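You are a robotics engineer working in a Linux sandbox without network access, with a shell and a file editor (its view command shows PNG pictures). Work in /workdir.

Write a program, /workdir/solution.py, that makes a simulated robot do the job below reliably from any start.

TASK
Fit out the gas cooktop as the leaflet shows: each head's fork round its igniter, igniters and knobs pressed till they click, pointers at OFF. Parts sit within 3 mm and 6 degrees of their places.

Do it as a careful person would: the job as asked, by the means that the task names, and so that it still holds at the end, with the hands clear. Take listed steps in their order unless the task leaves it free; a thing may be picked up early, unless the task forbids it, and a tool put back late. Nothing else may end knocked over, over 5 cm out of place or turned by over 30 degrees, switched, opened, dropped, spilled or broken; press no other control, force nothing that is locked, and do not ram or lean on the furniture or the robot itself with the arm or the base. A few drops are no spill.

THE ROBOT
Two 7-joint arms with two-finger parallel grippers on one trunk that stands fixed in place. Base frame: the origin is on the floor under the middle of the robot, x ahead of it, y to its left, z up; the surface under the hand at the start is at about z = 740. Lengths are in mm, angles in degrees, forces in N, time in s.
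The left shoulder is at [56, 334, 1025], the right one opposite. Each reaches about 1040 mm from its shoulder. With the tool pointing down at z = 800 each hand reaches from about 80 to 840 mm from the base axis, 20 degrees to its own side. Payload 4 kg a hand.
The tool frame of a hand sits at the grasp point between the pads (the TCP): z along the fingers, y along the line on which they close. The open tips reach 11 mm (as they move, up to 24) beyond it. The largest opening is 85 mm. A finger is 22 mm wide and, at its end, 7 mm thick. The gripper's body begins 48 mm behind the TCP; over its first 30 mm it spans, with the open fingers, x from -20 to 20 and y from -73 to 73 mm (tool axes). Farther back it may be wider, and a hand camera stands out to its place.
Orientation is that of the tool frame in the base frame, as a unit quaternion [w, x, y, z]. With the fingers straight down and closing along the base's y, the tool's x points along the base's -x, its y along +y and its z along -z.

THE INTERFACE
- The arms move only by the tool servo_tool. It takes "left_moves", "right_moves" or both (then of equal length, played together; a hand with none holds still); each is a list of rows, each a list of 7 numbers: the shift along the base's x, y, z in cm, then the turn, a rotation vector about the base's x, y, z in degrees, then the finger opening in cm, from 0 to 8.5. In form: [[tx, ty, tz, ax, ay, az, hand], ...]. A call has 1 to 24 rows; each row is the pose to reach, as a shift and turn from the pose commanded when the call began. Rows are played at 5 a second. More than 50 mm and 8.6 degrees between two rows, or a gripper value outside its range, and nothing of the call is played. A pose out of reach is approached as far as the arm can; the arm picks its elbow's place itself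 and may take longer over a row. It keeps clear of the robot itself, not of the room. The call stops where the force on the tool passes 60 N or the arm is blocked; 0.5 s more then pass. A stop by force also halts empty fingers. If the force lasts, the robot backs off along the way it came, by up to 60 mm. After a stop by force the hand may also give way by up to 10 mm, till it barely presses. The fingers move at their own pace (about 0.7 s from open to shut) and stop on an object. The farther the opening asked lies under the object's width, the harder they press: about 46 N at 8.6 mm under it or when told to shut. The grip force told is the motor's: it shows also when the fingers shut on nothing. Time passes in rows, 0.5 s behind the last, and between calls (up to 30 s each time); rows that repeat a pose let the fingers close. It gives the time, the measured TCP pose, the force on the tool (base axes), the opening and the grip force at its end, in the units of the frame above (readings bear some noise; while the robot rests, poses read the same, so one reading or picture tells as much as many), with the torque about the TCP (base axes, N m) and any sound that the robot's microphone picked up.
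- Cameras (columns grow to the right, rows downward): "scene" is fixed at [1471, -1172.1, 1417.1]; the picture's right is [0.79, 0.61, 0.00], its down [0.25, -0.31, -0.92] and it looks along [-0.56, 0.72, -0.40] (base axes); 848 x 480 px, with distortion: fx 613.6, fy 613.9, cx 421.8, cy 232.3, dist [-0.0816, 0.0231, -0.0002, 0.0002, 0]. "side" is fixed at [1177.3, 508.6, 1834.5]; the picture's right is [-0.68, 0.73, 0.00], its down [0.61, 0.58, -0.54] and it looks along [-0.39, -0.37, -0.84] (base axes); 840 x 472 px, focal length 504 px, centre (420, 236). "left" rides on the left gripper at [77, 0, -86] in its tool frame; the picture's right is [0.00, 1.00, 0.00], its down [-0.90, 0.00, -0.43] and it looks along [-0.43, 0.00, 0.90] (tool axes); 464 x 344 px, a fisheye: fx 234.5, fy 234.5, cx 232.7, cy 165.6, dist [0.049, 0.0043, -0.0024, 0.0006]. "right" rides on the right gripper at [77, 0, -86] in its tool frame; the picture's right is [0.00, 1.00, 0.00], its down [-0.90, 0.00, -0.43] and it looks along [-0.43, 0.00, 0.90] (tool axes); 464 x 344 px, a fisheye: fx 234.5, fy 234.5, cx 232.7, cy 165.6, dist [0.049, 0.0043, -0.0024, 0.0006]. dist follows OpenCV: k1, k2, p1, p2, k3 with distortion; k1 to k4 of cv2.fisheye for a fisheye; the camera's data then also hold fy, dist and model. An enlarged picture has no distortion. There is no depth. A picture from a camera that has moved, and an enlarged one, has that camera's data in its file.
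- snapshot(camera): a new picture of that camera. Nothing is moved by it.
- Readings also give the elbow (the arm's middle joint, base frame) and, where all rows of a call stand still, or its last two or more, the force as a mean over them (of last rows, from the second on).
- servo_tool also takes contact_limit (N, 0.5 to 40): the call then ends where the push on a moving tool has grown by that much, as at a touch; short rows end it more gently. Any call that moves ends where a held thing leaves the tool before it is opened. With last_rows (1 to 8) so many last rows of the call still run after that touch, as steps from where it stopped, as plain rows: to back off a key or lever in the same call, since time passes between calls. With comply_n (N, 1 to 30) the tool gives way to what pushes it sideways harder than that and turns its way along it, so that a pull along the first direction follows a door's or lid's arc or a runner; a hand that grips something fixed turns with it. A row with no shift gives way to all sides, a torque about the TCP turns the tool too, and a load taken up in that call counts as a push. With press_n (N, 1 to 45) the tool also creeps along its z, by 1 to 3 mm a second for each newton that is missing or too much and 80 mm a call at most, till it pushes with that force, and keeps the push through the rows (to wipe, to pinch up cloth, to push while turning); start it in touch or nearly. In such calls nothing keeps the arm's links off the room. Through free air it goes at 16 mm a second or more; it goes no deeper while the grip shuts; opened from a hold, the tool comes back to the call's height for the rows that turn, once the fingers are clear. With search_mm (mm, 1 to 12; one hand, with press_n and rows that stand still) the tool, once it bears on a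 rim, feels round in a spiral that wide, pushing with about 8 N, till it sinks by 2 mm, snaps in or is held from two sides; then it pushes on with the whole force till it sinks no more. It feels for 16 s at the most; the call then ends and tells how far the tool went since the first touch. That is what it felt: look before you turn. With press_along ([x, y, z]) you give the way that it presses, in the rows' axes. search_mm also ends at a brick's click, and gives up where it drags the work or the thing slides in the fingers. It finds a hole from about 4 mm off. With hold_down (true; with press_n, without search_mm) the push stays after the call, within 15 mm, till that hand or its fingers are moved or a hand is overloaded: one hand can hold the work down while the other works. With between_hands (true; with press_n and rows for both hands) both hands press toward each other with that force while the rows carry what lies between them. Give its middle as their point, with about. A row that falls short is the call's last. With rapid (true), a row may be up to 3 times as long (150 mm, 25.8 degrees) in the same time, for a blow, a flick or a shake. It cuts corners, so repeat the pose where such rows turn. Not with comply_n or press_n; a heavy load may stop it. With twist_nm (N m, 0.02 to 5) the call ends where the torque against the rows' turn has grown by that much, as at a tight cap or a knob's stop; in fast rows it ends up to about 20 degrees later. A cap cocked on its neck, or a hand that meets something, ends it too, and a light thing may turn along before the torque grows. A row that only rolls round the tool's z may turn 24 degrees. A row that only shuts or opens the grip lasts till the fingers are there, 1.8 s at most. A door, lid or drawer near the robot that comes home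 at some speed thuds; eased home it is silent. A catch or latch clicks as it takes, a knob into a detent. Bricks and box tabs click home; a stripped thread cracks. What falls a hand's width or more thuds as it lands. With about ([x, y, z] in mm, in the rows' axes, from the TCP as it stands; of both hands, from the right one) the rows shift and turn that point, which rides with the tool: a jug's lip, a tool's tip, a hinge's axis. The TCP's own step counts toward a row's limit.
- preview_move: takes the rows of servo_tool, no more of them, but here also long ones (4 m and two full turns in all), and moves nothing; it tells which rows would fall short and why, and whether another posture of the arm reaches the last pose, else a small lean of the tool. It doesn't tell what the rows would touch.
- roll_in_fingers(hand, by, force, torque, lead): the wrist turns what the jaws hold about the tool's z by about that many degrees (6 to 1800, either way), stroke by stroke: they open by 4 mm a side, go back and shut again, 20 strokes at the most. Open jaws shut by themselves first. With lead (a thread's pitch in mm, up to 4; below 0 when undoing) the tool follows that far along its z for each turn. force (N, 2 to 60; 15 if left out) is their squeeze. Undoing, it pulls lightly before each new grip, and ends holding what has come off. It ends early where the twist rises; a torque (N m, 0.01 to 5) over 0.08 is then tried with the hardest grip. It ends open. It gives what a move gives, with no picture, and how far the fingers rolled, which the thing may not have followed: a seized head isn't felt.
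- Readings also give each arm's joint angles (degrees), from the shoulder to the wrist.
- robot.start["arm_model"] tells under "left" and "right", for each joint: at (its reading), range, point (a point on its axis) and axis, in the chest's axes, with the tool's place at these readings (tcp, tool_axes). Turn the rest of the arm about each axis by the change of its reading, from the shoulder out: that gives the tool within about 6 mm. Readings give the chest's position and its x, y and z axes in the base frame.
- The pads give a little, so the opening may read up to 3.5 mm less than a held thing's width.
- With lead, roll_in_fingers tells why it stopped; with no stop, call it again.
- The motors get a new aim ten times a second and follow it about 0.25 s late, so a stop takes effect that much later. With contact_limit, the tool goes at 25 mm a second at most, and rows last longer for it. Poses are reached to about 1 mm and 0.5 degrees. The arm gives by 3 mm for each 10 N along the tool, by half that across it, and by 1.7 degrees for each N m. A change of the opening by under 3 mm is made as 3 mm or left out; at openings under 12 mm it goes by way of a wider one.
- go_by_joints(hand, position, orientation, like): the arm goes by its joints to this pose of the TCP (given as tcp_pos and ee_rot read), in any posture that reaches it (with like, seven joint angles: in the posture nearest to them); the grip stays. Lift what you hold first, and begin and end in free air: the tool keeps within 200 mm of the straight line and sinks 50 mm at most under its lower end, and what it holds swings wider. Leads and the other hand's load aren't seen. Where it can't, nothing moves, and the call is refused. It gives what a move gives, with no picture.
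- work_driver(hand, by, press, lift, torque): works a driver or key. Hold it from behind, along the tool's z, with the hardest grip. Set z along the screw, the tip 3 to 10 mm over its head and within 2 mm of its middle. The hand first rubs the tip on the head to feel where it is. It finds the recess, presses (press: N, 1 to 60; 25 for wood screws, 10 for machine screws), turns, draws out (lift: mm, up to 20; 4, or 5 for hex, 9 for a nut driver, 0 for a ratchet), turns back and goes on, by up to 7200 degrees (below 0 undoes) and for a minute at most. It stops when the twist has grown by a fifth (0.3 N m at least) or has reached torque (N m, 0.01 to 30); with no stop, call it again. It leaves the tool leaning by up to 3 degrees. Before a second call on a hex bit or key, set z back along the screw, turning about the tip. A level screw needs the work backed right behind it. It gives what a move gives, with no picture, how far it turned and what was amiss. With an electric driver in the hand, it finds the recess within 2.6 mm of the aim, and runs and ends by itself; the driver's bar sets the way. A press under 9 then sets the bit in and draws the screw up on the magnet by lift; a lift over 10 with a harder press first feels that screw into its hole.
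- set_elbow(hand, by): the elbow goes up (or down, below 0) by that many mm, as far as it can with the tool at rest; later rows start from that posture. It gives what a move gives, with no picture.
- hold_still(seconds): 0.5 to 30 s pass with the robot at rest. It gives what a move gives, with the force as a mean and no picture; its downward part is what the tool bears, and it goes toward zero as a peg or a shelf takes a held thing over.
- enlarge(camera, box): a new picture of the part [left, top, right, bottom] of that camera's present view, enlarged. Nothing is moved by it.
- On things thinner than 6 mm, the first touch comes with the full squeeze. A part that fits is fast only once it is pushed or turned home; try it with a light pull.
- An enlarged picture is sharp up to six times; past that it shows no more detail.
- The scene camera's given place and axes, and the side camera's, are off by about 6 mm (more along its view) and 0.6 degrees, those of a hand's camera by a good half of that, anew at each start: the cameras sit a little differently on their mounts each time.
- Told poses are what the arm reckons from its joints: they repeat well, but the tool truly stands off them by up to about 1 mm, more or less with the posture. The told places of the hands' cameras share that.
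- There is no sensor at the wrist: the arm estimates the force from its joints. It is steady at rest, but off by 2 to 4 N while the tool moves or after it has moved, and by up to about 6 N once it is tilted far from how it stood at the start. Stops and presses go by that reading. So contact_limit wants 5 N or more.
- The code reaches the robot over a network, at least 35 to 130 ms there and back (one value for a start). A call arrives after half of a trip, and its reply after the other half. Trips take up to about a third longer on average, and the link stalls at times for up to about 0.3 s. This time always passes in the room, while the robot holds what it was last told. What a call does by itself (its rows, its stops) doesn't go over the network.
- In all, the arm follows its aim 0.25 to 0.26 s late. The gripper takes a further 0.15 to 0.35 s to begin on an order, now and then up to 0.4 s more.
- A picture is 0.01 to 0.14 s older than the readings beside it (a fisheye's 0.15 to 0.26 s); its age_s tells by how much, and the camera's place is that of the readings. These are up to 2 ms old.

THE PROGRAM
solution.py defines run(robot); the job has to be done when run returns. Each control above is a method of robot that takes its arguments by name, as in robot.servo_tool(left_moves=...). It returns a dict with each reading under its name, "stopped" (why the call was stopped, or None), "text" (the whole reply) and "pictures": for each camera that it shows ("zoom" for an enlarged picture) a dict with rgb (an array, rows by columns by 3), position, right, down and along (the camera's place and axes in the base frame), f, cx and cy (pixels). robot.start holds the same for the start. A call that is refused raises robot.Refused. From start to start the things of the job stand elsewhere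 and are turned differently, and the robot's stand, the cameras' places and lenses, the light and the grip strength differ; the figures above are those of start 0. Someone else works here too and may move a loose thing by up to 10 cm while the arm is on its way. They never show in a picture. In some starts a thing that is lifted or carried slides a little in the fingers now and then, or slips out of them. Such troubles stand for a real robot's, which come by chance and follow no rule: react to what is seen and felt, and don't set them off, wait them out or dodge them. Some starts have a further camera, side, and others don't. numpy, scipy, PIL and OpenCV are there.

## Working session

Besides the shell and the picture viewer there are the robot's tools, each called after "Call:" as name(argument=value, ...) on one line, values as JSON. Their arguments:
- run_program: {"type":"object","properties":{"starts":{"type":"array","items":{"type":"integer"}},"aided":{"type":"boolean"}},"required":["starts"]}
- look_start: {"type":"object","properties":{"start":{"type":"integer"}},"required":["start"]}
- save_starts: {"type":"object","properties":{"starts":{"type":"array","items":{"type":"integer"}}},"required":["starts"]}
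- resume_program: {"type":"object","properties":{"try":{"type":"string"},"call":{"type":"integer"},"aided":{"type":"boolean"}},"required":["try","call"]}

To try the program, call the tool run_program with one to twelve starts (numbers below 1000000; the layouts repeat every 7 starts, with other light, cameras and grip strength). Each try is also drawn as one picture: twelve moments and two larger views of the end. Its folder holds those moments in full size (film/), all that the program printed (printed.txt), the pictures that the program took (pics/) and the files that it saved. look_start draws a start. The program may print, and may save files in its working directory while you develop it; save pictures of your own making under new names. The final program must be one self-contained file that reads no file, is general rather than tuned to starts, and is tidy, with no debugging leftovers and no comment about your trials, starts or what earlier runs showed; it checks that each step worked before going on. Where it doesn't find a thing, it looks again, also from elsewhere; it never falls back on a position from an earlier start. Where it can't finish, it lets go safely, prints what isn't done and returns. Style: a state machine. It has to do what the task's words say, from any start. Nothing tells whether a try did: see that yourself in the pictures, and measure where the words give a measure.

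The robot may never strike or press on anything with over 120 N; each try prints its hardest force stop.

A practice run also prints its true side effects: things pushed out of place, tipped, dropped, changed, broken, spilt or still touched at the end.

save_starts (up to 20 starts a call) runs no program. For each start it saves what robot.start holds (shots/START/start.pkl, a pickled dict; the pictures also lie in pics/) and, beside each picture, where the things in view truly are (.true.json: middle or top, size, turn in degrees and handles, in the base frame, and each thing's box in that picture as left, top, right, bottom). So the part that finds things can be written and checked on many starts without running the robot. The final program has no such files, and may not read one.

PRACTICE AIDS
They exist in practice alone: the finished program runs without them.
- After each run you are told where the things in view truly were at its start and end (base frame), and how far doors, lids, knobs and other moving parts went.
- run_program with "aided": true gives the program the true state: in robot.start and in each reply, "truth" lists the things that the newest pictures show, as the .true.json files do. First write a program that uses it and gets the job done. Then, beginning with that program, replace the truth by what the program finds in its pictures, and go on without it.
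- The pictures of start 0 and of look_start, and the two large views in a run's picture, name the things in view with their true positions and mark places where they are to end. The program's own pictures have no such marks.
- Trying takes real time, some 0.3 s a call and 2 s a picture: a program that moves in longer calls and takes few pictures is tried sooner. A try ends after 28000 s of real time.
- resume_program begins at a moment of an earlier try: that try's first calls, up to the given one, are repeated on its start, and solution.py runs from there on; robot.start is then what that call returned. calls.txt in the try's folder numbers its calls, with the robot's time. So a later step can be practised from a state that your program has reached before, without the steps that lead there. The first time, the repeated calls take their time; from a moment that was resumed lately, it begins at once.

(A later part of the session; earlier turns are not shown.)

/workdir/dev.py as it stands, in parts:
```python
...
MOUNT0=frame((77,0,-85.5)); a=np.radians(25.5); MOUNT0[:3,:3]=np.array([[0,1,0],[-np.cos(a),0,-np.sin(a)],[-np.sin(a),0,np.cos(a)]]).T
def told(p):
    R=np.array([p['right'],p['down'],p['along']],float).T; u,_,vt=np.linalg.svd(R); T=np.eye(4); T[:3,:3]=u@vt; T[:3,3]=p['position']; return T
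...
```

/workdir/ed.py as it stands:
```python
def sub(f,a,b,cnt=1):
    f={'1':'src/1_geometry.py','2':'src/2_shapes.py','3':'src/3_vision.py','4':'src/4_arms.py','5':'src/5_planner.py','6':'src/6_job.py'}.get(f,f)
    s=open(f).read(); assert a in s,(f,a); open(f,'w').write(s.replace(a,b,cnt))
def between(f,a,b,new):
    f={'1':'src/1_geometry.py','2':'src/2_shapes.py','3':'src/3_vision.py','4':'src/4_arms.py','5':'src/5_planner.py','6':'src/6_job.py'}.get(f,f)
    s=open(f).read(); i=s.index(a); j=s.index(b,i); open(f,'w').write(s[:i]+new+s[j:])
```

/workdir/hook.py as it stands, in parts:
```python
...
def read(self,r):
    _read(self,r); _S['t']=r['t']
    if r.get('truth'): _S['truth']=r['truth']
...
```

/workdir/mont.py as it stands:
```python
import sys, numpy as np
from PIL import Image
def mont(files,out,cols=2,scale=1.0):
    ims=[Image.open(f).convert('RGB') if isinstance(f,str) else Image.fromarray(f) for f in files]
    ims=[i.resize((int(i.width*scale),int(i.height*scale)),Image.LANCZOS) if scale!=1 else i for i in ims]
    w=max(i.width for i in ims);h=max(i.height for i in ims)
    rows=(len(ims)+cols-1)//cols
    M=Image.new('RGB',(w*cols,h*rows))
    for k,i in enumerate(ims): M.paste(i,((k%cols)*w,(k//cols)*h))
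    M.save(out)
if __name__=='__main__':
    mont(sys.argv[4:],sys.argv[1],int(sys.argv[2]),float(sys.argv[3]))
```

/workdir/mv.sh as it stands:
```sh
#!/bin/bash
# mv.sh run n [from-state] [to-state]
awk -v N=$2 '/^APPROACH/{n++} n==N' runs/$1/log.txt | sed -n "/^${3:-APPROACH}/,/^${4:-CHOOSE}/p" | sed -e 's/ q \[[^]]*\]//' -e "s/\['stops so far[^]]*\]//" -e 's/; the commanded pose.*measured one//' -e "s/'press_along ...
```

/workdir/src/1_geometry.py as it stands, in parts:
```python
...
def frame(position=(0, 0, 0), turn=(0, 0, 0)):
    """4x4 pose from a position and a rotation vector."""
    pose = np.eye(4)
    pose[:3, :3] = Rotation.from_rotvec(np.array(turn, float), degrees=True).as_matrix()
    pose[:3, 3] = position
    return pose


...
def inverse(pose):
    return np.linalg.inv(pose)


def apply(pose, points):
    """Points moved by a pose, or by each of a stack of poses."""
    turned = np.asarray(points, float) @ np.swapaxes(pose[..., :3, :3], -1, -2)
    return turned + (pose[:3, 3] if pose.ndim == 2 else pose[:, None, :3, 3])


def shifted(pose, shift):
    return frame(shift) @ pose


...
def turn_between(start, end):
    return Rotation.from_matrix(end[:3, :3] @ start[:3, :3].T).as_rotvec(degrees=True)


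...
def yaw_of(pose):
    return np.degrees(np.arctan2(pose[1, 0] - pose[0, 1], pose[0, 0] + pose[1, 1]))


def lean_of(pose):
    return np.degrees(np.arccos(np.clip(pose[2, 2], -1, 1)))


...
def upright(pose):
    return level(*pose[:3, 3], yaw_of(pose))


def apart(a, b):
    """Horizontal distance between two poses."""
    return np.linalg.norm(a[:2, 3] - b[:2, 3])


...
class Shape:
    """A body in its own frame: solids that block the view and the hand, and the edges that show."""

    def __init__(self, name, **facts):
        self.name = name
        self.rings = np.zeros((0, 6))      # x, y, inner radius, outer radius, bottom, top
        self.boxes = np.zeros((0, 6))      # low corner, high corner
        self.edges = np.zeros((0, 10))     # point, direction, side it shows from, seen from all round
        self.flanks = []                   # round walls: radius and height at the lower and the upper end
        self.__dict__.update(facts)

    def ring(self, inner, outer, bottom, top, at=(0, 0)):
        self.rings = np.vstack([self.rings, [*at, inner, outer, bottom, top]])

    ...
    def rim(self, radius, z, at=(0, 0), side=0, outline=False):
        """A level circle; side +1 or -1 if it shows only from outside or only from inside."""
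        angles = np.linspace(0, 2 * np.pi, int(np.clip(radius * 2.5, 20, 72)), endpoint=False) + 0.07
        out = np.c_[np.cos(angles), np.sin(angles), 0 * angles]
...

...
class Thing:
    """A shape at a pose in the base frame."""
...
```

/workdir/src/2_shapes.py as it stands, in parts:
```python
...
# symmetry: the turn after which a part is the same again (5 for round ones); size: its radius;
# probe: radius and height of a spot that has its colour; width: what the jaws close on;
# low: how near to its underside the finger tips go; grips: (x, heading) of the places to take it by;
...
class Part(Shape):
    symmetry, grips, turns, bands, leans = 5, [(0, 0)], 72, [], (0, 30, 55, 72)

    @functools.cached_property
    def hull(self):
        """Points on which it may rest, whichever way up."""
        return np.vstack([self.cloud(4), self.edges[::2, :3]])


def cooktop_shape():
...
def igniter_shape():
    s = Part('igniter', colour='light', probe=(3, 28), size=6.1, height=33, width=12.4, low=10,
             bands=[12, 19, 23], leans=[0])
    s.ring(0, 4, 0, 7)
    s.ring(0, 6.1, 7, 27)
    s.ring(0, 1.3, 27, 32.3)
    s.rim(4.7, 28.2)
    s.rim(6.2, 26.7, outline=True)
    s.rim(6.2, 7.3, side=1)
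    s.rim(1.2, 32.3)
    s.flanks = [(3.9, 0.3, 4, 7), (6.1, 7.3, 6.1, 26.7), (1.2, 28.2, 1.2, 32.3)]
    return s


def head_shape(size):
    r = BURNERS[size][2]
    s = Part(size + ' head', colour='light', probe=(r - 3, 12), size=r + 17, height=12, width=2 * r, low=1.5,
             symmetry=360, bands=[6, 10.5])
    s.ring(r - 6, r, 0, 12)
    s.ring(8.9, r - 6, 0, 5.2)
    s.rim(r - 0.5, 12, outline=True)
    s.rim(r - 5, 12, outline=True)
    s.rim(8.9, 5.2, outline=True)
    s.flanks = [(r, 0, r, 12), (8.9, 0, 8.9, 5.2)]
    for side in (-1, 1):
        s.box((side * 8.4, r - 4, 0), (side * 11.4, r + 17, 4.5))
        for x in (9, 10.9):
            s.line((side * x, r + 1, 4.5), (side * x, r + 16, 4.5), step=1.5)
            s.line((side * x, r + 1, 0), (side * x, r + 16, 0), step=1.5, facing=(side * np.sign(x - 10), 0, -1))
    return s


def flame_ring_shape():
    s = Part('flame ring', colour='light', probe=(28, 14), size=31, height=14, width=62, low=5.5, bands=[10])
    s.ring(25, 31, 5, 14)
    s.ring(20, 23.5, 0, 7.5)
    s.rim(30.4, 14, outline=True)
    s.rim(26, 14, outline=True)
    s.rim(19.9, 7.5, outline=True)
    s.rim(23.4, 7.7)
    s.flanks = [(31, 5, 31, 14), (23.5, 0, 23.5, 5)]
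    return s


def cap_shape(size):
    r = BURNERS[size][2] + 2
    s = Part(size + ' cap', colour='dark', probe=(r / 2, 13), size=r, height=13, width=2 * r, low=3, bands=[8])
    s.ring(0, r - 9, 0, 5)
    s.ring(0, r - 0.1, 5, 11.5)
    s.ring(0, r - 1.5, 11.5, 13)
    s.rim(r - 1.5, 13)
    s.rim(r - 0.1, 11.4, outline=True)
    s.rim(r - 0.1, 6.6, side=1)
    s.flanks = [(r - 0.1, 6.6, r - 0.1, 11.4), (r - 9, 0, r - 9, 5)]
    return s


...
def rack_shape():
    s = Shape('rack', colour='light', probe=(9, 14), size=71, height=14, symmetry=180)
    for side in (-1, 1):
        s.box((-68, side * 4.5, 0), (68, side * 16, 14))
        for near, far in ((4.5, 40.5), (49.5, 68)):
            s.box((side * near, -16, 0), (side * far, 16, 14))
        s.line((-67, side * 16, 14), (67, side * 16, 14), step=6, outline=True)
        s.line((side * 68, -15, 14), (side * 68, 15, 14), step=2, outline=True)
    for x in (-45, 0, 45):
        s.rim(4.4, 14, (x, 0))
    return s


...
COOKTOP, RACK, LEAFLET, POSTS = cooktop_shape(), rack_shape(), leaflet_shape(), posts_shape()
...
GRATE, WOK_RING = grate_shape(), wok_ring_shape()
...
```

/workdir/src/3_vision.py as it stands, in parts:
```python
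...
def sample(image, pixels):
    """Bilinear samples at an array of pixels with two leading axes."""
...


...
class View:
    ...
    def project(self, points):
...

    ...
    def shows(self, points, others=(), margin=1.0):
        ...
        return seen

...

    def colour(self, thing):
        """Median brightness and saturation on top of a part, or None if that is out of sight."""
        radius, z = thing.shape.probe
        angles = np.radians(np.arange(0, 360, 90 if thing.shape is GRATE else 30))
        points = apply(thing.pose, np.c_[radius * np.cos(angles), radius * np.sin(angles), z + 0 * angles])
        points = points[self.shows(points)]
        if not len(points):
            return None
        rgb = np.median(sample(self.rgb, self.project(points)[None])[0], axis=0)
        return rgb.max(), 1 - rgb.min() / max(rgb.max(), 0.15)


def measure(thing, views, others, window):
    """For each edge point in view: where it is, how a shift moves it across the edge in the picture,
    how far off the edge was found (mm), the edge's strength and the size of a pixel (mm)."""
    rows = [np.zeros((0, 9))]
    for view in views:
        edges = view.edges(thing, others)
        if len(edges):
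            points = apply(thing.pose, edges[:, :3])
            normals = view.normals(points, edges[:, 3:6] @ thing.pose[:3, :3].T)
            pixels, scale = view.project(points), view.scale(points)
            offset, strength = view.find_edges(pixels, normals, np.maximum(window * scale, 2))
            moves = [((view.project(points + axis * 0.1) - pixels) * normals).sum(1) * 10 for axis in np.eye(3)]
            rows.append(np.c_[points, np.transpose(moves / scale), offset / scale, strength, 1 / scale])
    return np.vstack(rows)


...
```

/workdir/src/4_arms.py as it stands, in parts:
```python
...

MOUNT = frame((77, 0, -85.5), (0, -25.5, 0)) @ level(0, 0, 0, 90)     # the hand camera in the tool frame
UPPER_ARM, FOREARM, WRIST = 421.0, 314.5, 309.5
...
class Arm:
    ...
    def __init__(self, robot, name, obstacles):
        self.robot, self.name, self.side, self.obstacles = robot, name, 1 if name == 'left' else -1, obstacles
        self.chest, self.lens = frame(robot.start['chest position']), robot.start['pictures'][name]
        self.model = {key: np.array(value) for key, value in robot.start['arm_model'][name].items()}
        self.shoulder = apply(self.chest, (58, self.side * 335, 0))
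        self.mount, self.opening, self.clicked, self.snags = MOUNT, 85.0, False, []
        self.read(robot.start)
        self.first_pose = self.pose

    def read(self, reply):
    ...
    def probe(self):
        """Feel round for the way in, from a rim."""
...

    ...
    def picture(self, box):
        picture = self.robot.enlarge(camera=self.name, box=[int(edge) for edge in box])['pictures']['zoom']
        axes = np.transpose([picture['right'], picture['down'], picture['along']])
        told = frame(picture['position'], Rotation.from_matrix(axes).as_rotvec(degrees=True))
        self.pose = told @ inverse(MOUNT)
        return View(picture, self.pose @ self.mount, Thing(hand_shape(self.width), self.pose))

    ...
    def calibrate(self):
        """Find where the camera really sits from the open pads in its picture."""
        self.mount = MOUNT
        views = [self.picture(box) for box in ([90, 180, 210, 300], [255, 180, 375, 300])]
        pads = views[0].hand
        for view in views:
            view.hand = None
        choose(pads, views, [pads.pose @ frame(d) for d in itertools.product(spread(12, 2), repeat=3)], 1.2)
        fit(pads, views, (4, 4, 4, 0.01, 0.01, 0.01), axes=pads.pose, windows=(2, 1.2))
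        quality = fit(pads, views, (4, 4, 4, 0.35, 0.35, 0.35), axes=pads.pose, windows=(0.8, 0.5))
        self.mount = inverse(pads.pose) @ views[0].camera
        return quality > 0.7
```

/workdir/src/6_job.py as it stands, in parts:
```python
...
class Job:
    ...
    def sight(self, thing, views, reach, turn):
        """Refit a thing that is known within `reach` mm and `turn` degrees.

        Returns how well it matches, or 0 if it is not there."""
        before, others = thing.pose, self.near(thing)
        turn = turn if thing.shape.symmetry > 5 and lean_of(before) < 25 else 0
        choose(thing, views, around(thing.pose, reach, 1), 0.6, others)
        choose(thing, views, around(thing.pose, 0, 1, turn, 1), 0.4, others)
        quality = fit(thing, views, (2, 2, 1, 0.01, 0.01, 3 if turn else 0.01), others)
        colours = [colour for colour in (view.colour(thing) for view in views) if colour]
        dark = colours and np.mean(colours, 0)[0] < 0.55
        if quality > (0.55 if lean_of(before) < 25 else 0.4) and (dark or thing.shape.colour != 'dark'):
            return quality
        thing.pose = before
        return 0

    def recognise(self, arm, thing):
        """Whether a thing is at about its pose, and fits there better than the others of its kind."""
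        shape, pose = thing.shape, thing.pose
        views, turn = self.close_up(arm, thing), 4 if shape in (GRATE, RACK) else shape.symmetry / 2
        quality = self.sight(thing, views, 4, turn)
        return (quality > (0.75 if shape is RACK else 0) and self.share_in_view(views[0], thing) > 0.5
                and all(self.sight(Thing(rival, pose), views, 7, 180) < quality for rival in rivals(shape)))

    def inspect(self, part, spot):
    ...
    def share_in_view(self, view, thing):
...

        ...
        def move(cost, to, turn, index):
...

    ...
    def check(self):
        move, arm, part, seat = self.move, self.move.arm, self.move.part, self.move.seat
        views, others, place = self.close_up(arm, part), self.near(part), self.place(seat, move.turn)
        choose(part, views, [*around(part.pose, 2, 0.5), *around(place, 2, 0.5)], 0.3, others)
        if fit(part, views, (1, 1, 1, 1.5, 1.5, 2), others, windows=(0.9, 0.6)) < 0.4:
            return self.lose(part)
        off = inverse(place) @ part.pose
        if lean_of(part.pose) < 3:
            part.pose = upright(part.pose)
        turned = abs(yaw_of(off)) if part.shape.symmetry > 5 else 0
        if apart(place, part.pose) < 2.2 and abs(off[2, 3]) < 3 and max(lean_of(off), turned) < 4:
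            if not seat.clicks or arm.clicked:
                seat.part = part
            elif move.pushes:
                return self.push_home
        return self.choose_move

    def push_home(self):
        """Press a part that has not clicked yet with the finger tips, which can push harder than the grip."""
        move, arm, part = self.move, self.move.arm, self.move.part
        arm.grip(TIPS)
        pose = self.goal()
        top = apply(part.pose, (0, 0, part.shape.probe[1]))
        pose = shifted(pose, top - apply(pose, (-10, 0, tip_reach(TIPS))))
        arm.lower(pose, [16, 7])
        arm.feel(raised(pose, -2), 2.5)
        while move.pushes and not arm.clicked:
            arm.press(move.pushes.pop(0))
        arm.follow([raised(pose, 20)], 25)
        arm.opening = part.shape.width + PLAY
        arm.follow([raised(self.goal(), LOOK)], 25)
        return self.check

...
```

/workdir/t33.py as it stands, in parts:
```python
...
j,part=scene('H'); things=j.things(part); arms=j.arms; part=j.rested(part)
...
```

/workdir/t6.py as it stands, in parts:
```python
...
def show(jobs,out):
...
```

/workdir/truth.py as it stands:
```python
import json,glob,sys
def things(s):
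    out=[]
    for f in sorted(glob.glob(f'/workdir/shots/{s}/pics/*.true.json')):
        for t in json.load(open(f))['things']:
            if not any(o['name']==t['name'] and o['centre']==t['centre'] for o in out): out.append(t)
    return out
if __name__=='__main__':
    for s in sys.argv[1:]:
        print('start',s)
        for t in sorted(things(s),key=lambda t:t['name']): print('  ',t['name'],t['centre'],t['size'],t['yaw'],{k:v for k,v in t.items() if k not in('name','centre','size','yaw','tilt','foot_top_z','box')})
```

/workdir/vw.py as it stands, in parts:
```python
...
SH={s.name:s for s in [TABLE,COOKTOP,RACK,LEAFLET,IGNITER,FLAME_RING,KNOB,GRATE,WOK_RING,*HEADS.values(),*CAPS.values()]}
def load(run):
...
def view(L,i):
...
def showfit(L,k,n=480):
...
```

```bash
cd /workdir && for s in 41 45; do grep -E "^(SURVEY|HUNT)|fit.* (rack|igniter)|FORGET|lost" runs/020_start$s/log.txt | head -24 | cut -c1-150 | tr -s ' '; done; grep -B3 -E "FORGET (medium|small)" runs/020_start4[3458]/log.txt | cut -c1-170 | tr -s ' '
```

```text
SURVEY t=38 real=31
 fit24 igniter v[16] q0.00 [ 443.4 -500.1 740. 90. 0. ] | vs truth [-296.6 -775.1 -6.5] yaw -0.0 tilt 0
 fit29 igniter v[18] q0.20 [ 586.5 -411. 740. 90. 0. ] | vs truth [-153.5 -686. -6.5] yaw 0.0 tilt 0
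 fit30 igniter v[19] q0.00 [ 475.6 -479.8 739.9 90. 0. ] | vs truth [-264.4 -754.8 -6.6] yaw -0.0 tilt 0
 fit33 rack v[23] q0.66 [740. 274.6 741.4 0. 0. ] 
 fit34 rack v[24] q0.25 [199.3 390.6 739.9 89.9 0. ] 
 fit47 igniter v[] q0.00 [789.1 271.3 740. 90. 0. ] | vs truth [ 4.1 -3.7 -6.5] yaw -0.0 tilt 0
 fit48 igniter v[30] q0.69 [742.8 271.5 740.5 90. 0. ] | vs truth [ 2.8 -3.5 -6. ] yaw 0.0 tilt 0
 fit49 igniter v[31] q0.69 [697. 271.4 740.4 90. 0. ] | vs truth [-43. -3.6 -6.1] yaw 0.0 tilt 0
 fit50 igniter v[32] q0.30 [693.9 271.9 740.5 90. 0. ] | vs truth [-46.1 -3.1 -6. ] yaw 0.0 tilt 0
 fit51 igniter v[33] q0.73 [694.2 271.9 740.7 90. 0. ] | vs truth [-45.8 -3.1 -5.8] yaw 0.0 tilt 0
 fit52 igniter v[32] q0.46 [739.6 269.8 740.7 90. 0. ] | vs truth [-0.4 -5.2 -5.8] yaw 0.0 tilt 0
 fit53 igniter v[34] q0.69 [739.7 271.8 740.9 90. 0. ] | vs truth [-0.3 -3.2 -5.6] yaw 0.0 tilt 0
 fit63 rack v[38] q0.25 [ 193.8 -392.9 739.9 89.9 0. ] 
 fit64 rack v[39] q0.00 [ 308.8 -164. 740. 0. 0. ] 
 fit76 igniter v[43] q0.30 [ 597.3 -295.9 740.1 90. 0. ] | vs truth [-142.7 -570.9 -6.4] yaw 0.0 tilt 0
 fit77 igniter v[44] q0.00 [ 804.4 -467.3 740. 90. 0. ] | vs truth [ 19.4 -742.3 -6.5] yaw 0.0 tilt 0
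 fit81 rack v[47] q0.23 [194.4 391.8 740. 90. 0. ] 
 fit82 rack v[48] q0.33 [ 115.2 476.9 739.9 -179.9 0. ] 
 fit83 igniter v[49] q0.00 [285.8 126.4 740. 90. 0. ] | vs truth [-454.2 -148.6 -6.5] yaw -0.0 tilt 0
 fit84 igniter v[50] q0.00 [521.2 409.7 740. 90. 0. ] | vs truth [-218.8 134.7 -6.5] yaw -0.0 tilt 0
 fit85 igniter v[51] q0.36 [695.1 274.5 740.6 90. 0. ] | vs truth [-44.9 -0.5 -5.9] yaw 0.0 tilt 0
 fit86 igniter v[52] q0.75 [695.4 274.6 741.1 90. 0. ] | vs truth [-44.6 -0.4 -5.4] yaw -0.0 tilt 0
 fit87 igniter v[51] q0.39 [740.5 274.4 740.9 90. 0. ] | vs truth [ 0.5 -0.6 -5.6] yaw 0.0 tilt 0
SURVEY t=37 real=35
 fit7 rack v[11] q0.20 [ 197.3 -391.3 739.3 90.1 0. ] 
 fit25 igniter v[17] q0.00 [ 459.9 -524.5 739.5 90. 0. ] | vs truth [-280.1 -799.5 -7. ] yaw 0.0 tilt 0
 fit31 rack v[22] q0.70 [738.4 275.1 740. 0. 0. ] 
 fit32 rack v[23] q0.21 [197. 392.1 739.3 90. 0. ] 
 fit45 igniter v[29] q0.66 [741.1 272.4 739.8 90. 0. ] | vs truth [ 1.1 -2.6 -6.7] yaw -0.0 tilt 0
 fit46 igniter v[30] q0.66 [695.4 272.4 739.8 90. 0. ] | vs truth [-44.6 -2.6 -6.7] yaw -0.0 tilt 0
 fit47 igniter v[] q0.00 [787.9 272.3 739.4 90. 0. ] | vs truth [ 2.9 -2.7 -7.1] yaw -0.0 tilt 0
 fit48 igniter v[31] q0.51 [692.9 271.6 739.9 90. 0. ] | vs truth [-47.1 -3.4 -6.6] yaw -0.0 tilt 0
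 fit49 igniter v[32] q0.61 [692.8 272.7 740.2 90. 0. ] | vs truth [-47.2 -2.3 -6.3] yaw -0.0 tilt 0
 fit50 igniter v[31] q0.44 [738.7 271.4 740. 90. 0. ] | vs truth [-1.3 -3.6 -6.5] yaw 0.0 tilt 0
 fit51 igniter v[33] q0.66 [738.5 272.7 740.2 90. 0. ] | vs truth [-1.5 -2.3 -6.3] yaw -0.0 tilt 0
 fit63 rack v[39] q0.22 [ 193.3 -392.2 739.3 90.1 0. ] 
 FORGET medium cap [608. 304. 740. 90. 0.]
 fit79 rack v[45] q0.26 [140.7 478.4 739.4 0. 0. ] 
 fit80 rack v[46] q0.25 [192.6 393.6 739.3 90. 0. ] 
 fit82 igniter v[48] q0.00 [487.9 428.1 739.4 90. 0. ] | vs truth [-252.1 153.1 -7.1] yaw -0.0 tilt 0
 fit83 igniter v[49] q0.59 [694.7 275.5 740.1 90. 0. ] | vs truth [-45.3 0.5 -6.4] yaw -0.0 tilt 0
 fit84 igniter v[49] q0.60 [740. 274.9 740.2 90. 0. ] | vs truth [ 0. -0.1 -6.3] yaw 0.0 tilt 0
 fit91 igniter v[51] q0.51 [692.1 274.6 740.2 90. 0. ] | vs truth [-47.9 -0.4 -6.3] yaw -0.0 tilt 0
 fit92 igniter v[52] q0.89 [692.1 274.9 740.6 90. 0. ] | vs truth [-47.9 -0.1 -5.9] yaw -0.0 tilt 0
 fit93 igniter v[51] q0.49 [737.8 274. 740.2 90. 0. ] | vs truth [-2.2 -1. -6.3] yaw 0.0 tilt 0
 fit94 igniter v[53] q0.90 [737.9 275. 740.6 90. 0. ] | vs truth [-2.1 0. -5.9] yaw 0.0 tilt 0
 fit100 igniter v[54] q0.47 [693.4 271.7 740.8 90. 0. ] | vs truth [-46.6 -3.3 -5.7] yaw 0.0 tilt 0
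runs/020_start43/log.txt- #71 92.9 l n14 [ 400.2 449.8 1060.5] h-0 t5 err [ 0.2 -0.2 1.3] 0.2 F [1.4, 0.4, 1.0] w 85.1 0.1 q [ -8. 4. 14. 100. -3. 71. 23.] el 
runs/020_start43/log.txt- fit86 medium cap v[51] q0.61 [610. 319.9 739.4 90. 0. ] | vs truth [ 2. -2.1 -0.1] yaw 1.0 tilt 0
runs/020_start43/log.txt- fit87 medium cap v[52] q0.96 [610.2 320.8 739.8 90. 0. ] | vs truth [ 2.2 -1.2 0.3] yaw 1.0 tilt 0
runs/020_start43/log.txt: FORGET medium cap [610. 321. 739. 90. 0.]
--
runs/020_start44/log.txt- fit128 flame ring v[111] q0.91 [707.1 361.9 737.9 90. 0. ] | vs truth [ 0.1 -0.1 -2.1] yaw 2.0 tilt 0
runs/020_start44/log.txt- fit129 medium cap v[111] q0.05 [632.5 283.6 741. 90. 0. ] | vs truth [ 11.5 -62.4 1.5] yaw -2.0 tilt 0
runs/020_start44/log.txt- fit130 medium cap v[112] q0.00 [634.6 283.5 741. 90. 0. ] | vs truth [ 13.6 -62.5 1.5] yaw -2.0 tilt 0
runs/020_start44/log.txt: FORGET medium cap [631. 281. 741. 90. 0.]
--
runs/020_start45/log.txt- #63 112.7 l n14 [ 400.6 450. 1060.1] h-0 t5 err [0.6 0. 0.7] 0.4 F [-0.4, 0.0, -1.9] w 85.3 0.1 q [ -8. 4. 14. 100. -3. 71. 23.] el 
runs/020_start45/log.txt- fit75 medium cap v[43] q0.70 [606.8 303.3 740.1 90. 0. ] | vs truth [-1.2 0.3 0.6] yaw 1.0 tilt 0
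runs/020_start45/log.txt- fit76 medium cap v[44] q0.93 [607.1 303.5 739.3 90. 0. ] | vs truth [-0.9 0.5 -0.2] yaw 1.0 tilt 0
runs/020_start45/log.txt: FORGET medium cap [608. 304. 740. 90. 0.]
--
runs/020_start48/log.txt- #64 110.2 l n14 [ 399.8 450.3 1059.6] h-0 t5 err [-0.2 0.3 2. ] 0.2 F [0.0, -0.8, 0.0] w 85.3 0.0 q [ -8. 4. 14. 100. -3. 71. 23.] e
runs/020_start48/log.txt- fit75 small cap v[44] q0.65 [561.8 305.3 738.1 90. 0. ] | vs truth [-1.2 0.3 -1.4] yaw 2.0 tilt 0
runs/020_start48/log.txt- fit76 small cap v[45] q0.96 [561.6 305.8 737.6 90. 0. ] | vs truth [-1.4 0.8 -1.9] yaw 2.0 tilt 0
runs/020_start48/log.txt: FORGET small cap [562. 306. 738. 90. 0.]
```

```bash
cd /workdir && python3 - <<'E'
import sys; sys.argv=['x']
exec(open('vw.py').read().split("if __name__")[0])
ims=[]
for r,k in (('020_start43',87),('020_start45',76),('020_start48',76),('020_start41',33)):
    L=load(r); ims+=showfit(L,k,300); f=L['fits'][k]; print(view(L,f['views'][0]).colour(Thing(SH[f['name']],f['after'])))
mont(ims,'v/a.png',4)
E
./mv.sh 020_start48 5 APPROACH CHOOSE | grep -v "^ #.* n[0-9]* \[" | cut -c1-190 | head -50
```

```text
(np.float32(0.73407626), np.float32(0.16094357))
(np.float32(0.61111367), np.float32(0.048171878))
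(np.float32(0.61335015), np.float32(0.123740196))
(np.float32(0.72081804), np.float32(0.39607906))
APPROACH t=240 real=421 small igniter / igniter / left lean 0 cost 0.0
 fit129 igniter v[75] q0.89 [783.3 275.4 741.9 90. 0. ] | vs truth [-1.7 0.4 -4.6] yaw 0.0 tilt 0
GRASP t=244 real=424
 #139 249.3 l n7 {cl: 8} [778.9 275.8 780.5] h-5 t15 err [-0.4 0.1 2.1] 0.3 F [-1.7, -1.3, 3.3] w 22.1 0.4 el [ 424. 302. 1233.] 
 fit130 igniter v[76] q1.00 [783.9 275.5 758.9 90.6 0.4] | vs truth [-1. 0.4 -2.6] yaw -2.4 tilt 0
 held True [-0.09 -1.2 2.25 0.14 -0.06 0.37]
CARRY t=253 real=431
DROP igniter from [722. 112. 823. 74. 0.]
 held False [-0.09 -1.2 2.25 0.14 -0.06 0.37]
PUT_BACK t=256 real=434
 FORGET igniter [722. 112. 825. 74. 0.]
HUNT t=259 real=436
 HUNT0 [722. 113. 794.]
 INSPECT0 igniter [722. 110. 806.] v [86, 87, 88] True [721.5 111.3 784.8 -0.8 0.2] | vs truth [-0.4 0.3 -1.7] yaw -1.8 tilt 0
HUNT t=309 real=530
CHOOSE_MOVE t=309 real=530
```

View /workdir/v/a.png

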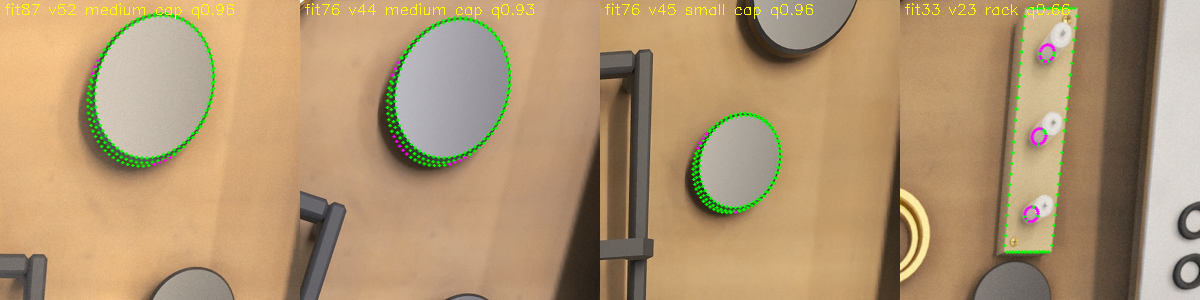

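```bash
cd /workdir && W=200 ./mv.sh 020_start48 6 APPROACH CHOOSE | sed -e 's/ el \[[^]]*\]//' | cut -c1-190 | head -50;  W=200 ./mv.sh 020_start48 9 ALIGN CHOOSE | sed -e 's/ el \[[^]]*\]//' | cut -c1-190 | head -50
```

```text
APPROACH t=309 real=530 small igniter / igniter / left lean 0 cost 0.0
 #169 317.6 l n12 [719.2 111.5 893.2] h-20 t10 err [ 0. -0.7 2.3] 0.4 F [0.2, -0.2, 0.1] w 21.3 0.0 
 fit131 igniter v[89] q0.90 [721.7 111.4 784.8 -0.8 0.2] | vs truth [-0.3 0.4 -1.7] yaw -1.8 tilt 0
GRASP t=318 real=535
 #171 319.6 l n6 [719.4 112.3 858.9] h-21 t10 err [ 0.1 -0. 1.8] 0.4 F [-0.7, -0.9, 1.9] w 21.3 0.1 
 #172 320.9 l n4 [719.8 112.1 846.7] h-20 t10 err [ 0.5 -0.2 -0.4] 0.4 F [0.7, 0.5, 1.1] w 21.3 0.1 
 #173 322.9 l n7 {cl: 8} [719.6 112.5 821.4] h-21 t10 err [0.3 0.2 0.6] 0.3 F [-0.5, 0.3, 1.1] w 21.3 0.1 
 #174 324.1 l n1 [719.7 112.3 821.7] h-21 t10 err [ 0.1 -0.2 0.3] 0.4 F [0.4, 1.6, 2.8] w 12.5 41.0 
 #175 326.2 l n8 [718.5 112.2 840.2] h-21 t10 err [-0.8 -0.1 -0.6] 0.3 F [-0.6, -0.3, -0.6] w 12.5 40.7 
 fit132 igniter v[90] q0.93 [721. 111.5 802.5 -0.8 0.7] | vs truth [-0.9 0.7 -2. ] yaw -0.8 tilt 1
 held True [ 0.24 -0.25 0.61 -0.63 0.25 0.16]
CARRY t=326 real=541
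 #177 328.2 l n6 [718.9 110.4 860.6] h-16 t10 err [ 0.8 -0.7 2.3] 0.2 F [-0.2, -0.8, 0.3] w 12.5 40.0 
 fit133 igniter v[91] q0.95 [721.4 110.4 823.1 4.1 0.2] | vs truth [-0.5 0.4 -1.4] yaw -0.9 tilt 0
 held True [ 0.28 -0.26 0.63 -0.61 0.21 0.16]
 fit134 cooktop v[92, 93] q0.94 [691.1 -4. 783.7 94.1 0.1] | vs truth [-0.9 1. -2.3] yaw 0.1 tilt 0
ALIGN t=328 real=546
 #181 330.2 l n5 [737.1 105.2 860.4] h-16 t10 err [-0.5 -0.2 1.9] 0.2 F [-1.2, 0.5, 0.5] w 12.5 40.8 
 #182 331.8 l n5 [738.4 105.5 842. ] h-16 t10 err [0.8 0.1 0.5] 0.5 F [-0.3, 0.6, 0.6] w 12.5 41.0 
 #183 333.2 l n4 [737.2 105.3 833.5] h-16 t10 err [-0.4 -0.1 -0. ] 0.1 F [-0.3, -0.2, 1.0] w 12.5 40.9 
 fit135 igniter v[94] q0.93 [739.8 105.2 796. 4.1 0.1] | vs truth [-0.2 0.2 -1.5] yaw -0.9 tilt 0
 held True [ 0.35 -0.26 0.75 -0.54 0.17 0.16]
SEAT_PART t=333 real=550
 #185 335.1 l n6 {cl: 8} [737.6 105.2 824.6] h-16 t10 err [ 0.1 -0.2 5.7] 0.1 F [0.5, -0.5, 2.6] w 12.5 41.6 stopped in row 6 (left hand): the force on the tool changed by as muc
 #186 337.3 l n8 {'press_n': 8, 'comply_n': 2} [738.3 104.8 824.3] h-16 t10 err [ 0.7 -0.4 -0.3] 0.4 F [-0.9, -0.4, 8.0] w 12.5 41.3 
 #187 338.9 l n5 {'press_n': 3, 'comply_n': 2} [738.2 105. 824.4] h-16 t10 err [-0.1 0.2 0.1] 0.3 F [-0.1, -0.2, 4.1] w 12.5 40.7 
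 #188 346.1 l n3 {'press_n': 10, 'search_mm': 4} [737. 105.1 823.2] h-16 t13 err [-1.2 0.1 -1.2] 2.7 F [1.3, -1.5, 0.0] w 12.5 41.2 snap stopped in row 3 (left hand): it sank and
RELEASE t=346 real=564
 #189 347.3 l n1 [737. 105.1 823. ] h-16 t13 err [ 0. 0. -0.2] 0.2 F [-1.2, -0.9, -0.5] w 22.1 0.1 
 #190 349.5 l n8 [737. 105.3 893. ] h-16 t13 err [0. 0.2 0. ] 0.0 F [-0.7, 0.3, 1.3] w 22.1 0.1 
CHECK t=350 real=566
 fit136 igniter v[95] q0.94 [742.8 103.6 788.4 4. 3.5] | vs truth [1. 0.2 0.8] yaw -1.0 tilt 0
 RESULT small igniter NOT click [ 2.2 -1.3 3.2 -0. 3.5]
CHOOSE_MOVE t=350 real=567
ALIGN t=434 real=654
 #252 435.9 l n5 [739.2 104.7 860.8] h-16 t12 err [ 0.7 -0.4 1.7] 0.2 F [-0.5, 0.1, -0.3] w 12.5 41.0 
 #253 437.4 l n5 [738.2 105.2 842.1] h-16 t12 err [-0.3 0.1 -0.1] 0.2 F [0.1, -0.9, 0.7] w 12.5 40.7 
 #254 438.8 l n4 [738.7 105.3 834.8] h-16 t12 err [0.2 0.2 0.6] 0.4 F [-0.1, 0.0, 0.6] w 12.5 40.6 
 fit153 igniter v[115] q0.98 [740.1 105.5 796.5 9. 0.3] | vs truth [-0.9 0.4 -2. ] yaw 2.0 tilt 0
 held True [-1.73 0.63 -0.19 0.14 1.84 0.25]
SEAT_PART t=439 real=661
 #256 440.9 l n7 {cl: 8} [739.6 104.2 825.4] h-16 t12 err [ 1.1 -0.9 5.7] 0.2 F [-2.4, 1.9, 5.4] w 12.5 40.9 
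 #257 443.1 l n8 {'press_n': 8, 'comply_n': 2} [739.8 104.3 825.3] h-16 t12 err [ 0.2 0.1 -0.1] 0.4 F [-2.1, 1.0, 8.1] w 12.5 40.6 
 #258 444.7 l n5 {'press_n': 3, 'comply_n': 2} [739.4 104.3 825.4] h-16 t12 err [-0.4 0. 0.1] 0.1 F [0.2, 0.3, 2.6] w 12.5 40.8 
 #259 461.6 l n3 {'press_n': 10, 'search_mm': 4} [740.1 104.3 825.3] h-15 t11 err [ 0.7 0. -0.1] 0.8 F [-5.0, 1.9, 7.7] w 12.5 40.2 ['the left tool went since the first touch: [0
 #260 463.2 l n5 {'press_n': 3, 'comply_n': 2} [739.6 104.1 825.4] h-15 t11 err [-0.5 -0.2 0.1] 0.2 F [-0.5, 0.1, 2.9] w 12.5 41.3 
 #261 465.4 l n8 {'press_n': 22.715, 'comply_n': 2} [739.2 104.7 824. ] h-15 t12 err [-0.4 0.6 -1.4] 1.0 F [-2.4, 2.0, 22.0] w 12.5 40.8 snap 
 #262 466.9 l n5 {'press_n': 3, 'comply_n': 2} [739.3 104.6 824. ] h-15 t12 err [ 0.1 -0.1 0. ] 0.2 F [2.3, -0.1, 3.8] w 12.5 40.5 
RELEASE t=467 real=691
 #263 468.6 l n1 [739.2 104.7 823.9] h-15 t12 err [-0.1 0.1 -0.1] 0.1 F [-0.5, 0.5, 0.9] w 22.1 0.0 
 #264 470.7 l n8 [736.8 105. 890.7] h-15 t12 err [-2.4 0.3 -3.2] 0.6 F [0.1, -0.3, 1.5] w 22.1 0.0 
CHECK t=471 real=693
 fit154 igniter v[116] q0.94 [740.8 104.5 787. 9.9 0.2] | vs truth [-0.2 0.5 -0.5] yaw -2.1 tilt 0
 RESULT small igniter OK click [ 0.3 -0.3 2. 0.8 0. ]
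CHOOSE_MOVE t=471 real=693
```

```bash
cd /workdir && python3 - <<'E'
import pickle,re,glob,numpy as np
np.set_printoptions(precision=1,suppress=True,linewidth=200)
for d in sorted(glob.glob('runs/020_*'))+sorted(glob.glob('runs/015_*'))[:3]:
    L=pickle.load(open(d+'/log.pkl','rb')); P={}
    for l in open(d+'/log.txt'):
        m=re.match(r'\s+#(\d+) \S+ [lr] n\d+\s+(\{[^}]*\})?\s*\[([^\]]*)\]',l)
        if m: P[int(m[1])]=np.array(m[3].split(),float)
    D=np.array([p['tool'][:3,3]-P[p['call']-1] for p in L['pics'] if p['call']-1 in P and p['state']=='align'])
    print(d,len(D),np.median(D,0),D[:,2])
E
grep -n -A3 "^#183\|^ *183\|^ *184" runs/020_start48/calls.txt | cut -c1-250 | head
```

```text
runs/020_start41 2 [-0.5 -0.2 -0.9] [-0.9 -1. ]
runs/020_start42 4 [-0.5  0.1 -1. ] [-1.2 -1.5 -0.8 -0.7]
runs/020_start43 9 [-0.1 -0.2 -1.2] [-1.6 -1.2 -1.4 -1.3 -0.7 -1.3  0.4 -0.9 -1.2]
runs/020_start44 2 [ 0.1  0.5 -1.2] [-1.1 -1.3]
runs/020_start45 2 [-0.7  0.1 -0.9] [-0.9 -0.8]
runs/020_start46 4 [-0.4  0.7 -1. ] [-1.  -0.9 -1.2 -1. ]
runs/020_start47 5 [-0.1 -0.2 -1. ] [-1.7  0.7 -1.2 -0.8 -1. ]
runs/020_start48 6 [-0.3  0.4 -2.2] [-2.3 -2.2 -2.2 -2.2 -2.4 -2.1]
runs/015_start28 18 [ 0.1  0.  -1.1] [-1.  -0.9 -1.3  0.5  0.4  0.7 -1.4 -1.2  0.5 -1.3 -1.2 -1.3 -1.4  0.1  0.6 -1.3  0.6 -1.2]
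runs/015_start29 19 [-0.4  0.5 -0.9] [-1.  -1.1 -0.7  0.8  0.4  0.7 -0.9 -0.9 -1.4 -0.9  1.1 -1.2 -1.1 -1.1  1.   0.9 -0.9  0.5 -1. ]
runs/015_start30 20 [-0.2  0.  -0.3] [-0.4 -0.6 -0.3  0.6  0.6  0.9 -0.6 -0.6 -0.5  0.5 -0.4 -0.7 -0.6  0.5 -0.8  0.6  0.9  0.6 -0.2 -0.2]
183:183 333.2 s servo_tool
184:184 333.3 s enlarge
185-185 335.1 s servo_tool
186-186 337.3 s servo_tool
187-187 338.9 s servo_tool
```

```bash
cd /workdir && python3 - <<'E'
exec(open('dev.py').read())
for f in sorted(glob.glob('shots/*/start.pkl'))[:20]:
    S=pickle.load(open(f,'rb')); out=[]
    for n in ('left','right'):
        w,x,y,z=S[n+'_ee_rot']; T=frame(S[n+'_tcp_pos'],Rotation.from_quat([x,y,z,w]).as_rotvec(degrees=True))
        M=inverse(T)@told(S['pictures'][n]); out+=[M[:3,3],turn_between(MOUNT0,M)]
    print(f.split('/')[1],*out)
E
sed -n 1,12p runs/020_start48/log.txt | cut -c1-200 | tr -s ' '
```

```text
0 [ 77.23  -0.25 -84.85] [ 0.02 -0.    0.02] [ 76.9   1.  -86.3] [-0.02 -0.07  0.01]
1 [ 76.7   0.2 -84.7] [ 0.07 -0.   -0.11] [ 75.7  -0.3 -86.4] [ 0.07 -0.01 -0.12]
10 [ 77.16   0.15 -85.01] [ 0.01 -0.01 -0.05] [ 76.5   0.7 -86.1] [ 0.01 -0.1  -0.03]
11 [ 77.2   0.2 -84.3] [ 0.03 -0.04 -0.09] [ 75.77   0.02 -86.05] [ 0.   -0.08 -0.11]
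12 [ 74.96  -0.44 -81.85] [ 0.12 -0.01 -0.13] [ 77.5   0.5 -86. ] [ 0.1   0.04 -0.1 ]
13 [ 77.   -0.1 -84.9] [0.12 0.03 0.04] [ 76.7    0.87 -86.1 ] [ 0.11 -0.    0.01]
2 [ 76.9   0.7 -84.5] [-0.02 -0.04  0.01] [ 76.    -0.75 -86.1 ] [ 0.01 -0.05  0.  ]
3 [ 77.    -0.27 -84.7 ] [ 0.01  0.08 -0.04] [ 76.13   0.9  -84.05] [0.01 0.15 0.  ]
4 [ 77.1   0.1 -84.9] [ 0.01  0.04 -0.01] [ 76.1   -0.68 -86.2 ] [0.02 0.11 0.  ]
5 [ 77.33  -0.05 -84.55] [0.09 0.06 0.13] [ 75.6    0.95 -86.4 ] [0.06 0.05 0.08]
6 [ 76.53   0.35 -84.55] [ 0.07  0.07 -0.07] [ 76.17  -0.72 -86.05] [ 0.11 -0.02  0.04]
7 [ 76.9    0.55 -84.4 ] [-0.04 -0.06  0.12] [ 75.8   -0.45 -86.2 ] [ 0.01 -0.06 -0.01]
8 [ 76.63  -0.3  -84.75] [-0.01  0.06  0.01] [ 78.     0.37 -86.3 ] [0.02 0.06 0.08]
9 [ 77.26  -0.35 -84.91] [-0.07  0.17  0.07] [ 76.6   0.8 -86. ] [-0.02  0.08  0.1 ]
SET_UP t=0 real=1
 #1 2.3 l n5 [ 508. 367.7 1079.8] h180 t0 err [-0.2 0.4 -0.2] 0.0 F [-0.3, 0.7, 1.0] w 85.3 0.2 q [ 28. 23. 50. 78. -18. 86. -158.] el [ 214. 258. 1410.] 
 fit0 hand v[0, 1] q0.97 [ 536.9 429.2 1050. 180. 170. ] 
 fit1 hand v[0, 1] q1.00 [ 537. 429.3 1049.8 -177.2 170. ] 
 #7 16.2 r n5 [ 528.4 -126. 1080.2] h180 t0 err [-0.2 0.3 0.2] 0.0 F [0.9, -1.0, -2.3] w 85.3 0.0 q [ 5. 32. -37. 62. 18. 91. 143.] el [ 280. -319. 1383.] 
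 fit2 hand v[2, 3] q0.98 [ 541.5 -431.5 1065.4 179.7 170. ] 
 fit3 hand v[2, 3] q0.99 [ 541.5 -431.4 1065.4 177.9 170. ] 
FIND_COOKTOP t=27 real=18
 #15 31.0 l n14 [ 600.4 89.8 1041.9] h-20 t10 err [ 0.4 -0.2 1.9] 0.3 F [-0.2, 0.1, 0.9] w 85.3 0.2 q [26. 32. 3. 64. -1. 74. -3.] el [ 264. 237. 1381.] 
 #17 34.5 l n14 [ 540.5 429.7 1062. ] h-0 t10 err [ 0.5 -0.3 2. ] 0.1 F [-0.4, -0.4, 0.7] w 85.3 0.1 q [-5. 18. 12. 83. -7. 70. 18.] el [ 189. 347. 1425.] 
 #18 37.9 r n14 [ 600.4 -88.9 1039.4] h20 t10 err [ 0.4 1.1 -0.6] 0.2 F [0.4, -2.1, -1.0] w 85.3 0.0 q [26. 32. 3. 64. -1. 74. -3.] el [ 266. -236. 1380.] 
 fit4 cooktop v[6, 7] q0.70 [690.6 -4.1 783.6 94.1 0. ] | vs truth [-1.4 0.9 -2.4] yaw 0.1 tilt 0
```

```bash
cd /workdir && cat > /tmp/e.py <<'E'
from ed import *
sub('4','''        self.mount, self.opening, self.clicked, self.snags = MOUNT, 85.0, False, []
        self.read(robot.start)
        self.first_pose = self.pose
''','''        self.opening, self.clicked, self.snags = 85.0, False, []
        self.read(robot.start)
        self.first_pose = self.pose
        self.mount = self.told_mount = shifted(MOUNT, apply(inverse(self.pose), self.lens['position']) - MOUNT[:3, 3])
''')
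sub('4',"self.pose = told @ inverse(MOUNT)","self.pose = told @ inverse(self.told_mount)")
sub('4',"        self.mount = MOUNT\n","        self.mount = self.told_mount\n")
sub('4',"# the hand camera in the tool frame","# about where the camera sits on the tool")
sub('2','''    for x in (-45, 0, 45):
        s.rim(4.4, 14, (x, 0))
''','''    for x in (-45, 0, 45):
        s.marks.rim(4.4, 14, (x, 0))
''')
sub('2','''    def ring(self, inner''','''    @functools.cached_property
    def marks(self):
        """More edges that may show on it, but are no good for finding it."""
        return Shape('marks')

    def ring(self, inner''')
between('6',"        colours = [colour for colour","    def recognise",'''        if quality > (0.55 if lean_of(before) < 25 else 0.4):
            return quality
        thing.pose = before
        return 0

''')
sub('6','''        return (quality > (0.75 if shape is RACK else 0) and self.share_in_view(views[0], thing) > 0.5
''','''        return (quality > (0.75 if shape is RACK else 0) and self.share_in_view(views[0], thing) > 0.5
                and (not shape.dark or views[0].brightness(thing) < 0.55)
''')
between('3',"    def colour(self","\n\ndef measure",'''    def brightness(self, thing):
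        """The median brightness of a part's top, from 0 to 1."""
        radius, z = thing.shape.top
        angles = np.radians(np.arange(0, 360, 90 if thing.shape is GRATE else 30))
        points = apply(thing.pose, np.c_[radius * np.cos(angles), radius * np.sin(angles), z + 0 * angles])
        points = points[self.shows(points)]
        return np.median(sample(self.rgb, self.project(points)[None])[0].max(1)) if len(points) else 1.0
''')
import re
s=open('src/2_shapes.py').read()
s=s.replace("colour='light', probe=(9, 14), ","").replace("colour='light', probe=(r - 3, 12), ","").replace("colour='light', probe=(28, 14), ","").replace("colour='light', probe=","top=").replace("colour='dark', probe=","dark=True, top=")
s=s.replace("# probe: radius and height of a spot that has its colour; width","# top: radius and height of a spot on its upper face; width")
s=s.replace('''the edges that show."""

    def __init__''','''the edges that show."""
    dark = False

    def __init__''')
open('src/2_shapes.py','w').write(s)
sub('6',"part.shape.probe[1]","part.shape.top[1]")
between('6',"        if lean_of(part.pose) < 3:","    def push_home",'''        if lean_of(part.pose) < 3:
            part.pose = upright(part.pose)
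        snapped = seat.clicks and arm.clicked
        misfit = max(apart(place, part.pose) / 2.2, abs(off[2, 3]) / 3, lean_of(off) / 4)
        if misfit < (2 if snapped else 1) and (part.shape.symmetry == 5 or abs(yaw_of(off)) < 4):
            if snapped or not seat.clicks:
                seat.part, part.pose = part, place if snapped else part.pose
            elif move.pushes:
                return self.push_home
        return self.choose_move

''')
E
python3 /tmp/e.py; grep -n "colour\|probe" src/*.py | cut -c1-140
cat > t41.py <<'E'
import sys; A=sys.argv[1:]; sys.argv=['x']
exec(open('vw.py').read().split("if __name__")[0])
L=load(A[0]); ims=[]
for a in A[1:]:
    if a[0]=='h': ids=sum(L['hunts'][int(a[1:])]['views'],[])
    else: ids=L['insp'][int(a)]['views']
    for i in ids: im=(view(L,i).rgb*255).astype(np.uint8); im=cv2.resize(im,(300,int(300*im.shape[0]/im.shape[1]))); cv2.putText(im,'%s v%d'%(a,i),(4,14),0,.5,(255,255,0)); ims.append(im)
mont(ims,'v/a.png',4)
E
for s in 42 44; do grep -E "^DROP|HUNT[0-9]|INSPECT" runs/020_start$s/log.txt | tail -n +1 | cut -c1-110 | tr -s ' ' | awk '/DROP/{b=""} {b=b"\n"$0} END{print b}' | head -9; done
```

```text
src/2_shapes.py:3:# probe: radius and height of a spot that has its colour; width: what the jaws close on;
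src/2_shapes.py:53:    s = Part('igniter', colour='light', probe=(3, 28), size=6.1, height=33, width=12.4, low=10,
src/2_shapes.py:68:    s = Part(size + ' head', colour='light', probe=(r - 3, 12), size=r + 17, height=12, width=2 * r, low=1.5,
src/2_shapes.py:85:    s = Part('flame ring', colour='light', probe=(28, 14), size=31, height=14, width=62, low=5.5, bands=[10])
src/2_shapes.py:98:    s = Part(size + ' cap', colour='dark', probe=(r / 2, 13), size=r, height=13, width=2 * r, low=3, bands=[8])
src/2_shapes.py:110:    s = Part('knob', colour='light', probe=(10, 25), size=19, height=25, width=35.5, low=2.5, symmetry=360,
src/2_shapes.py:125:    s = Part('grate', colour='dark', probe=(55, 52), size=128, height=52, width=8, low=39, symmetry=90,
src/2_shapes.py:144:    s = Part('wok ring', colour='dark', probe=(56, 24), size=58, height=24, width=8, low=8.5, symmetry=90,
src/2_shapes.py:163:    s = Shape('rack', colour='light', probe=(9, 14), size=71, height=14, symmetry=180)
src/3_vision.py:89:    def colour(self, thing):
src/3_vision.py:91:        radius, z = thing.shape.probe
src/4_arms.py:137:    def probe(self):
src/6_job.py:164:        for remedy in (lambda: arm.press(8), arm.probe):
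src/6_job.py:195:        colours = [colour for colour in (view.colour(thing) for view in views) if colour]
src/6_job.py:196:        dark = colours and np.mean(colours, 0)[0] < 0.55
src/6_job.py:197:        if quality > (0.55 if lean_of(before) < 25 else 0.4) and (dark or thing.shape.colour != 'dark'):
src/6_job.py:554:        top = apply(part.pose, (0, 0, part.shape.probe[1]))

DROP igniter from [785. 274. 798. 90. 1.]
 HUNT2 [775. 251. 751.]
 INSPECT2 igniter [743. 270. 746.] v [119, 120, 121] False
 INSPECT3 igniter [773. 276. 755.] v [122, 123, 124] False
 INSPECT4 igniter [695. 270. 746.] v [125, 126, 127] False
 INSPECT5 igniter [847. 197. 746.] v [128, 129, 130] False
 INSPECT6 igniter [775. 251. 751.] v [131, 132, 133] False
 HUNT3 [690. 180. 797.]

DROP igniter from [780. 270. 793. 90. 1.]
 HUNT0 [762. 231. 748.]
 INSPECT0 igniter [800. 276. 752.] v [88, 89, 90] False
 INSPECT1 igniter [739. 279. 743.] v [91, 92, 93] False
 INSPECT2 igniter [691. 273. 743.] v [94, 95, 96] False
 INSPECT3 igniter [820. 219. 788.] v [97, 98, 99] False
 INSPECT4 igniter [762. 231. 748.] v [100, 101, 102] False
 HUNT1 [690. 180. 794.]Traceback (most recent call last):
  File "/tmp/e.py", line 18, in <module>
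    sub('2','''    def ring(self, inner''','''    @functools.cached_property
    ~~~^^^^^^^^^^^^^^^^^^^^^^^^^^^^^^^^^^^^^^^^^^^^^^^^^^^^^^^^^^^^^^^^^^^^^
        def marks(self):
        ^^^^^^^^^^^^^^^^
    ...<2 lines>...
    
    
        def ring(self, inner''')
        ^^^^^^^^^^^^^^^^^^^^^^^^
  File "/workdir/ed.py", line 3, in sub
    s=open(f).read(); assert a in s,(f,a); open(f,'w').write(s.replace(a,b,cnt))
                             ^^^^^^
AssertionError: ('src/2_shapes.py', '    def ring(self, inner')
```

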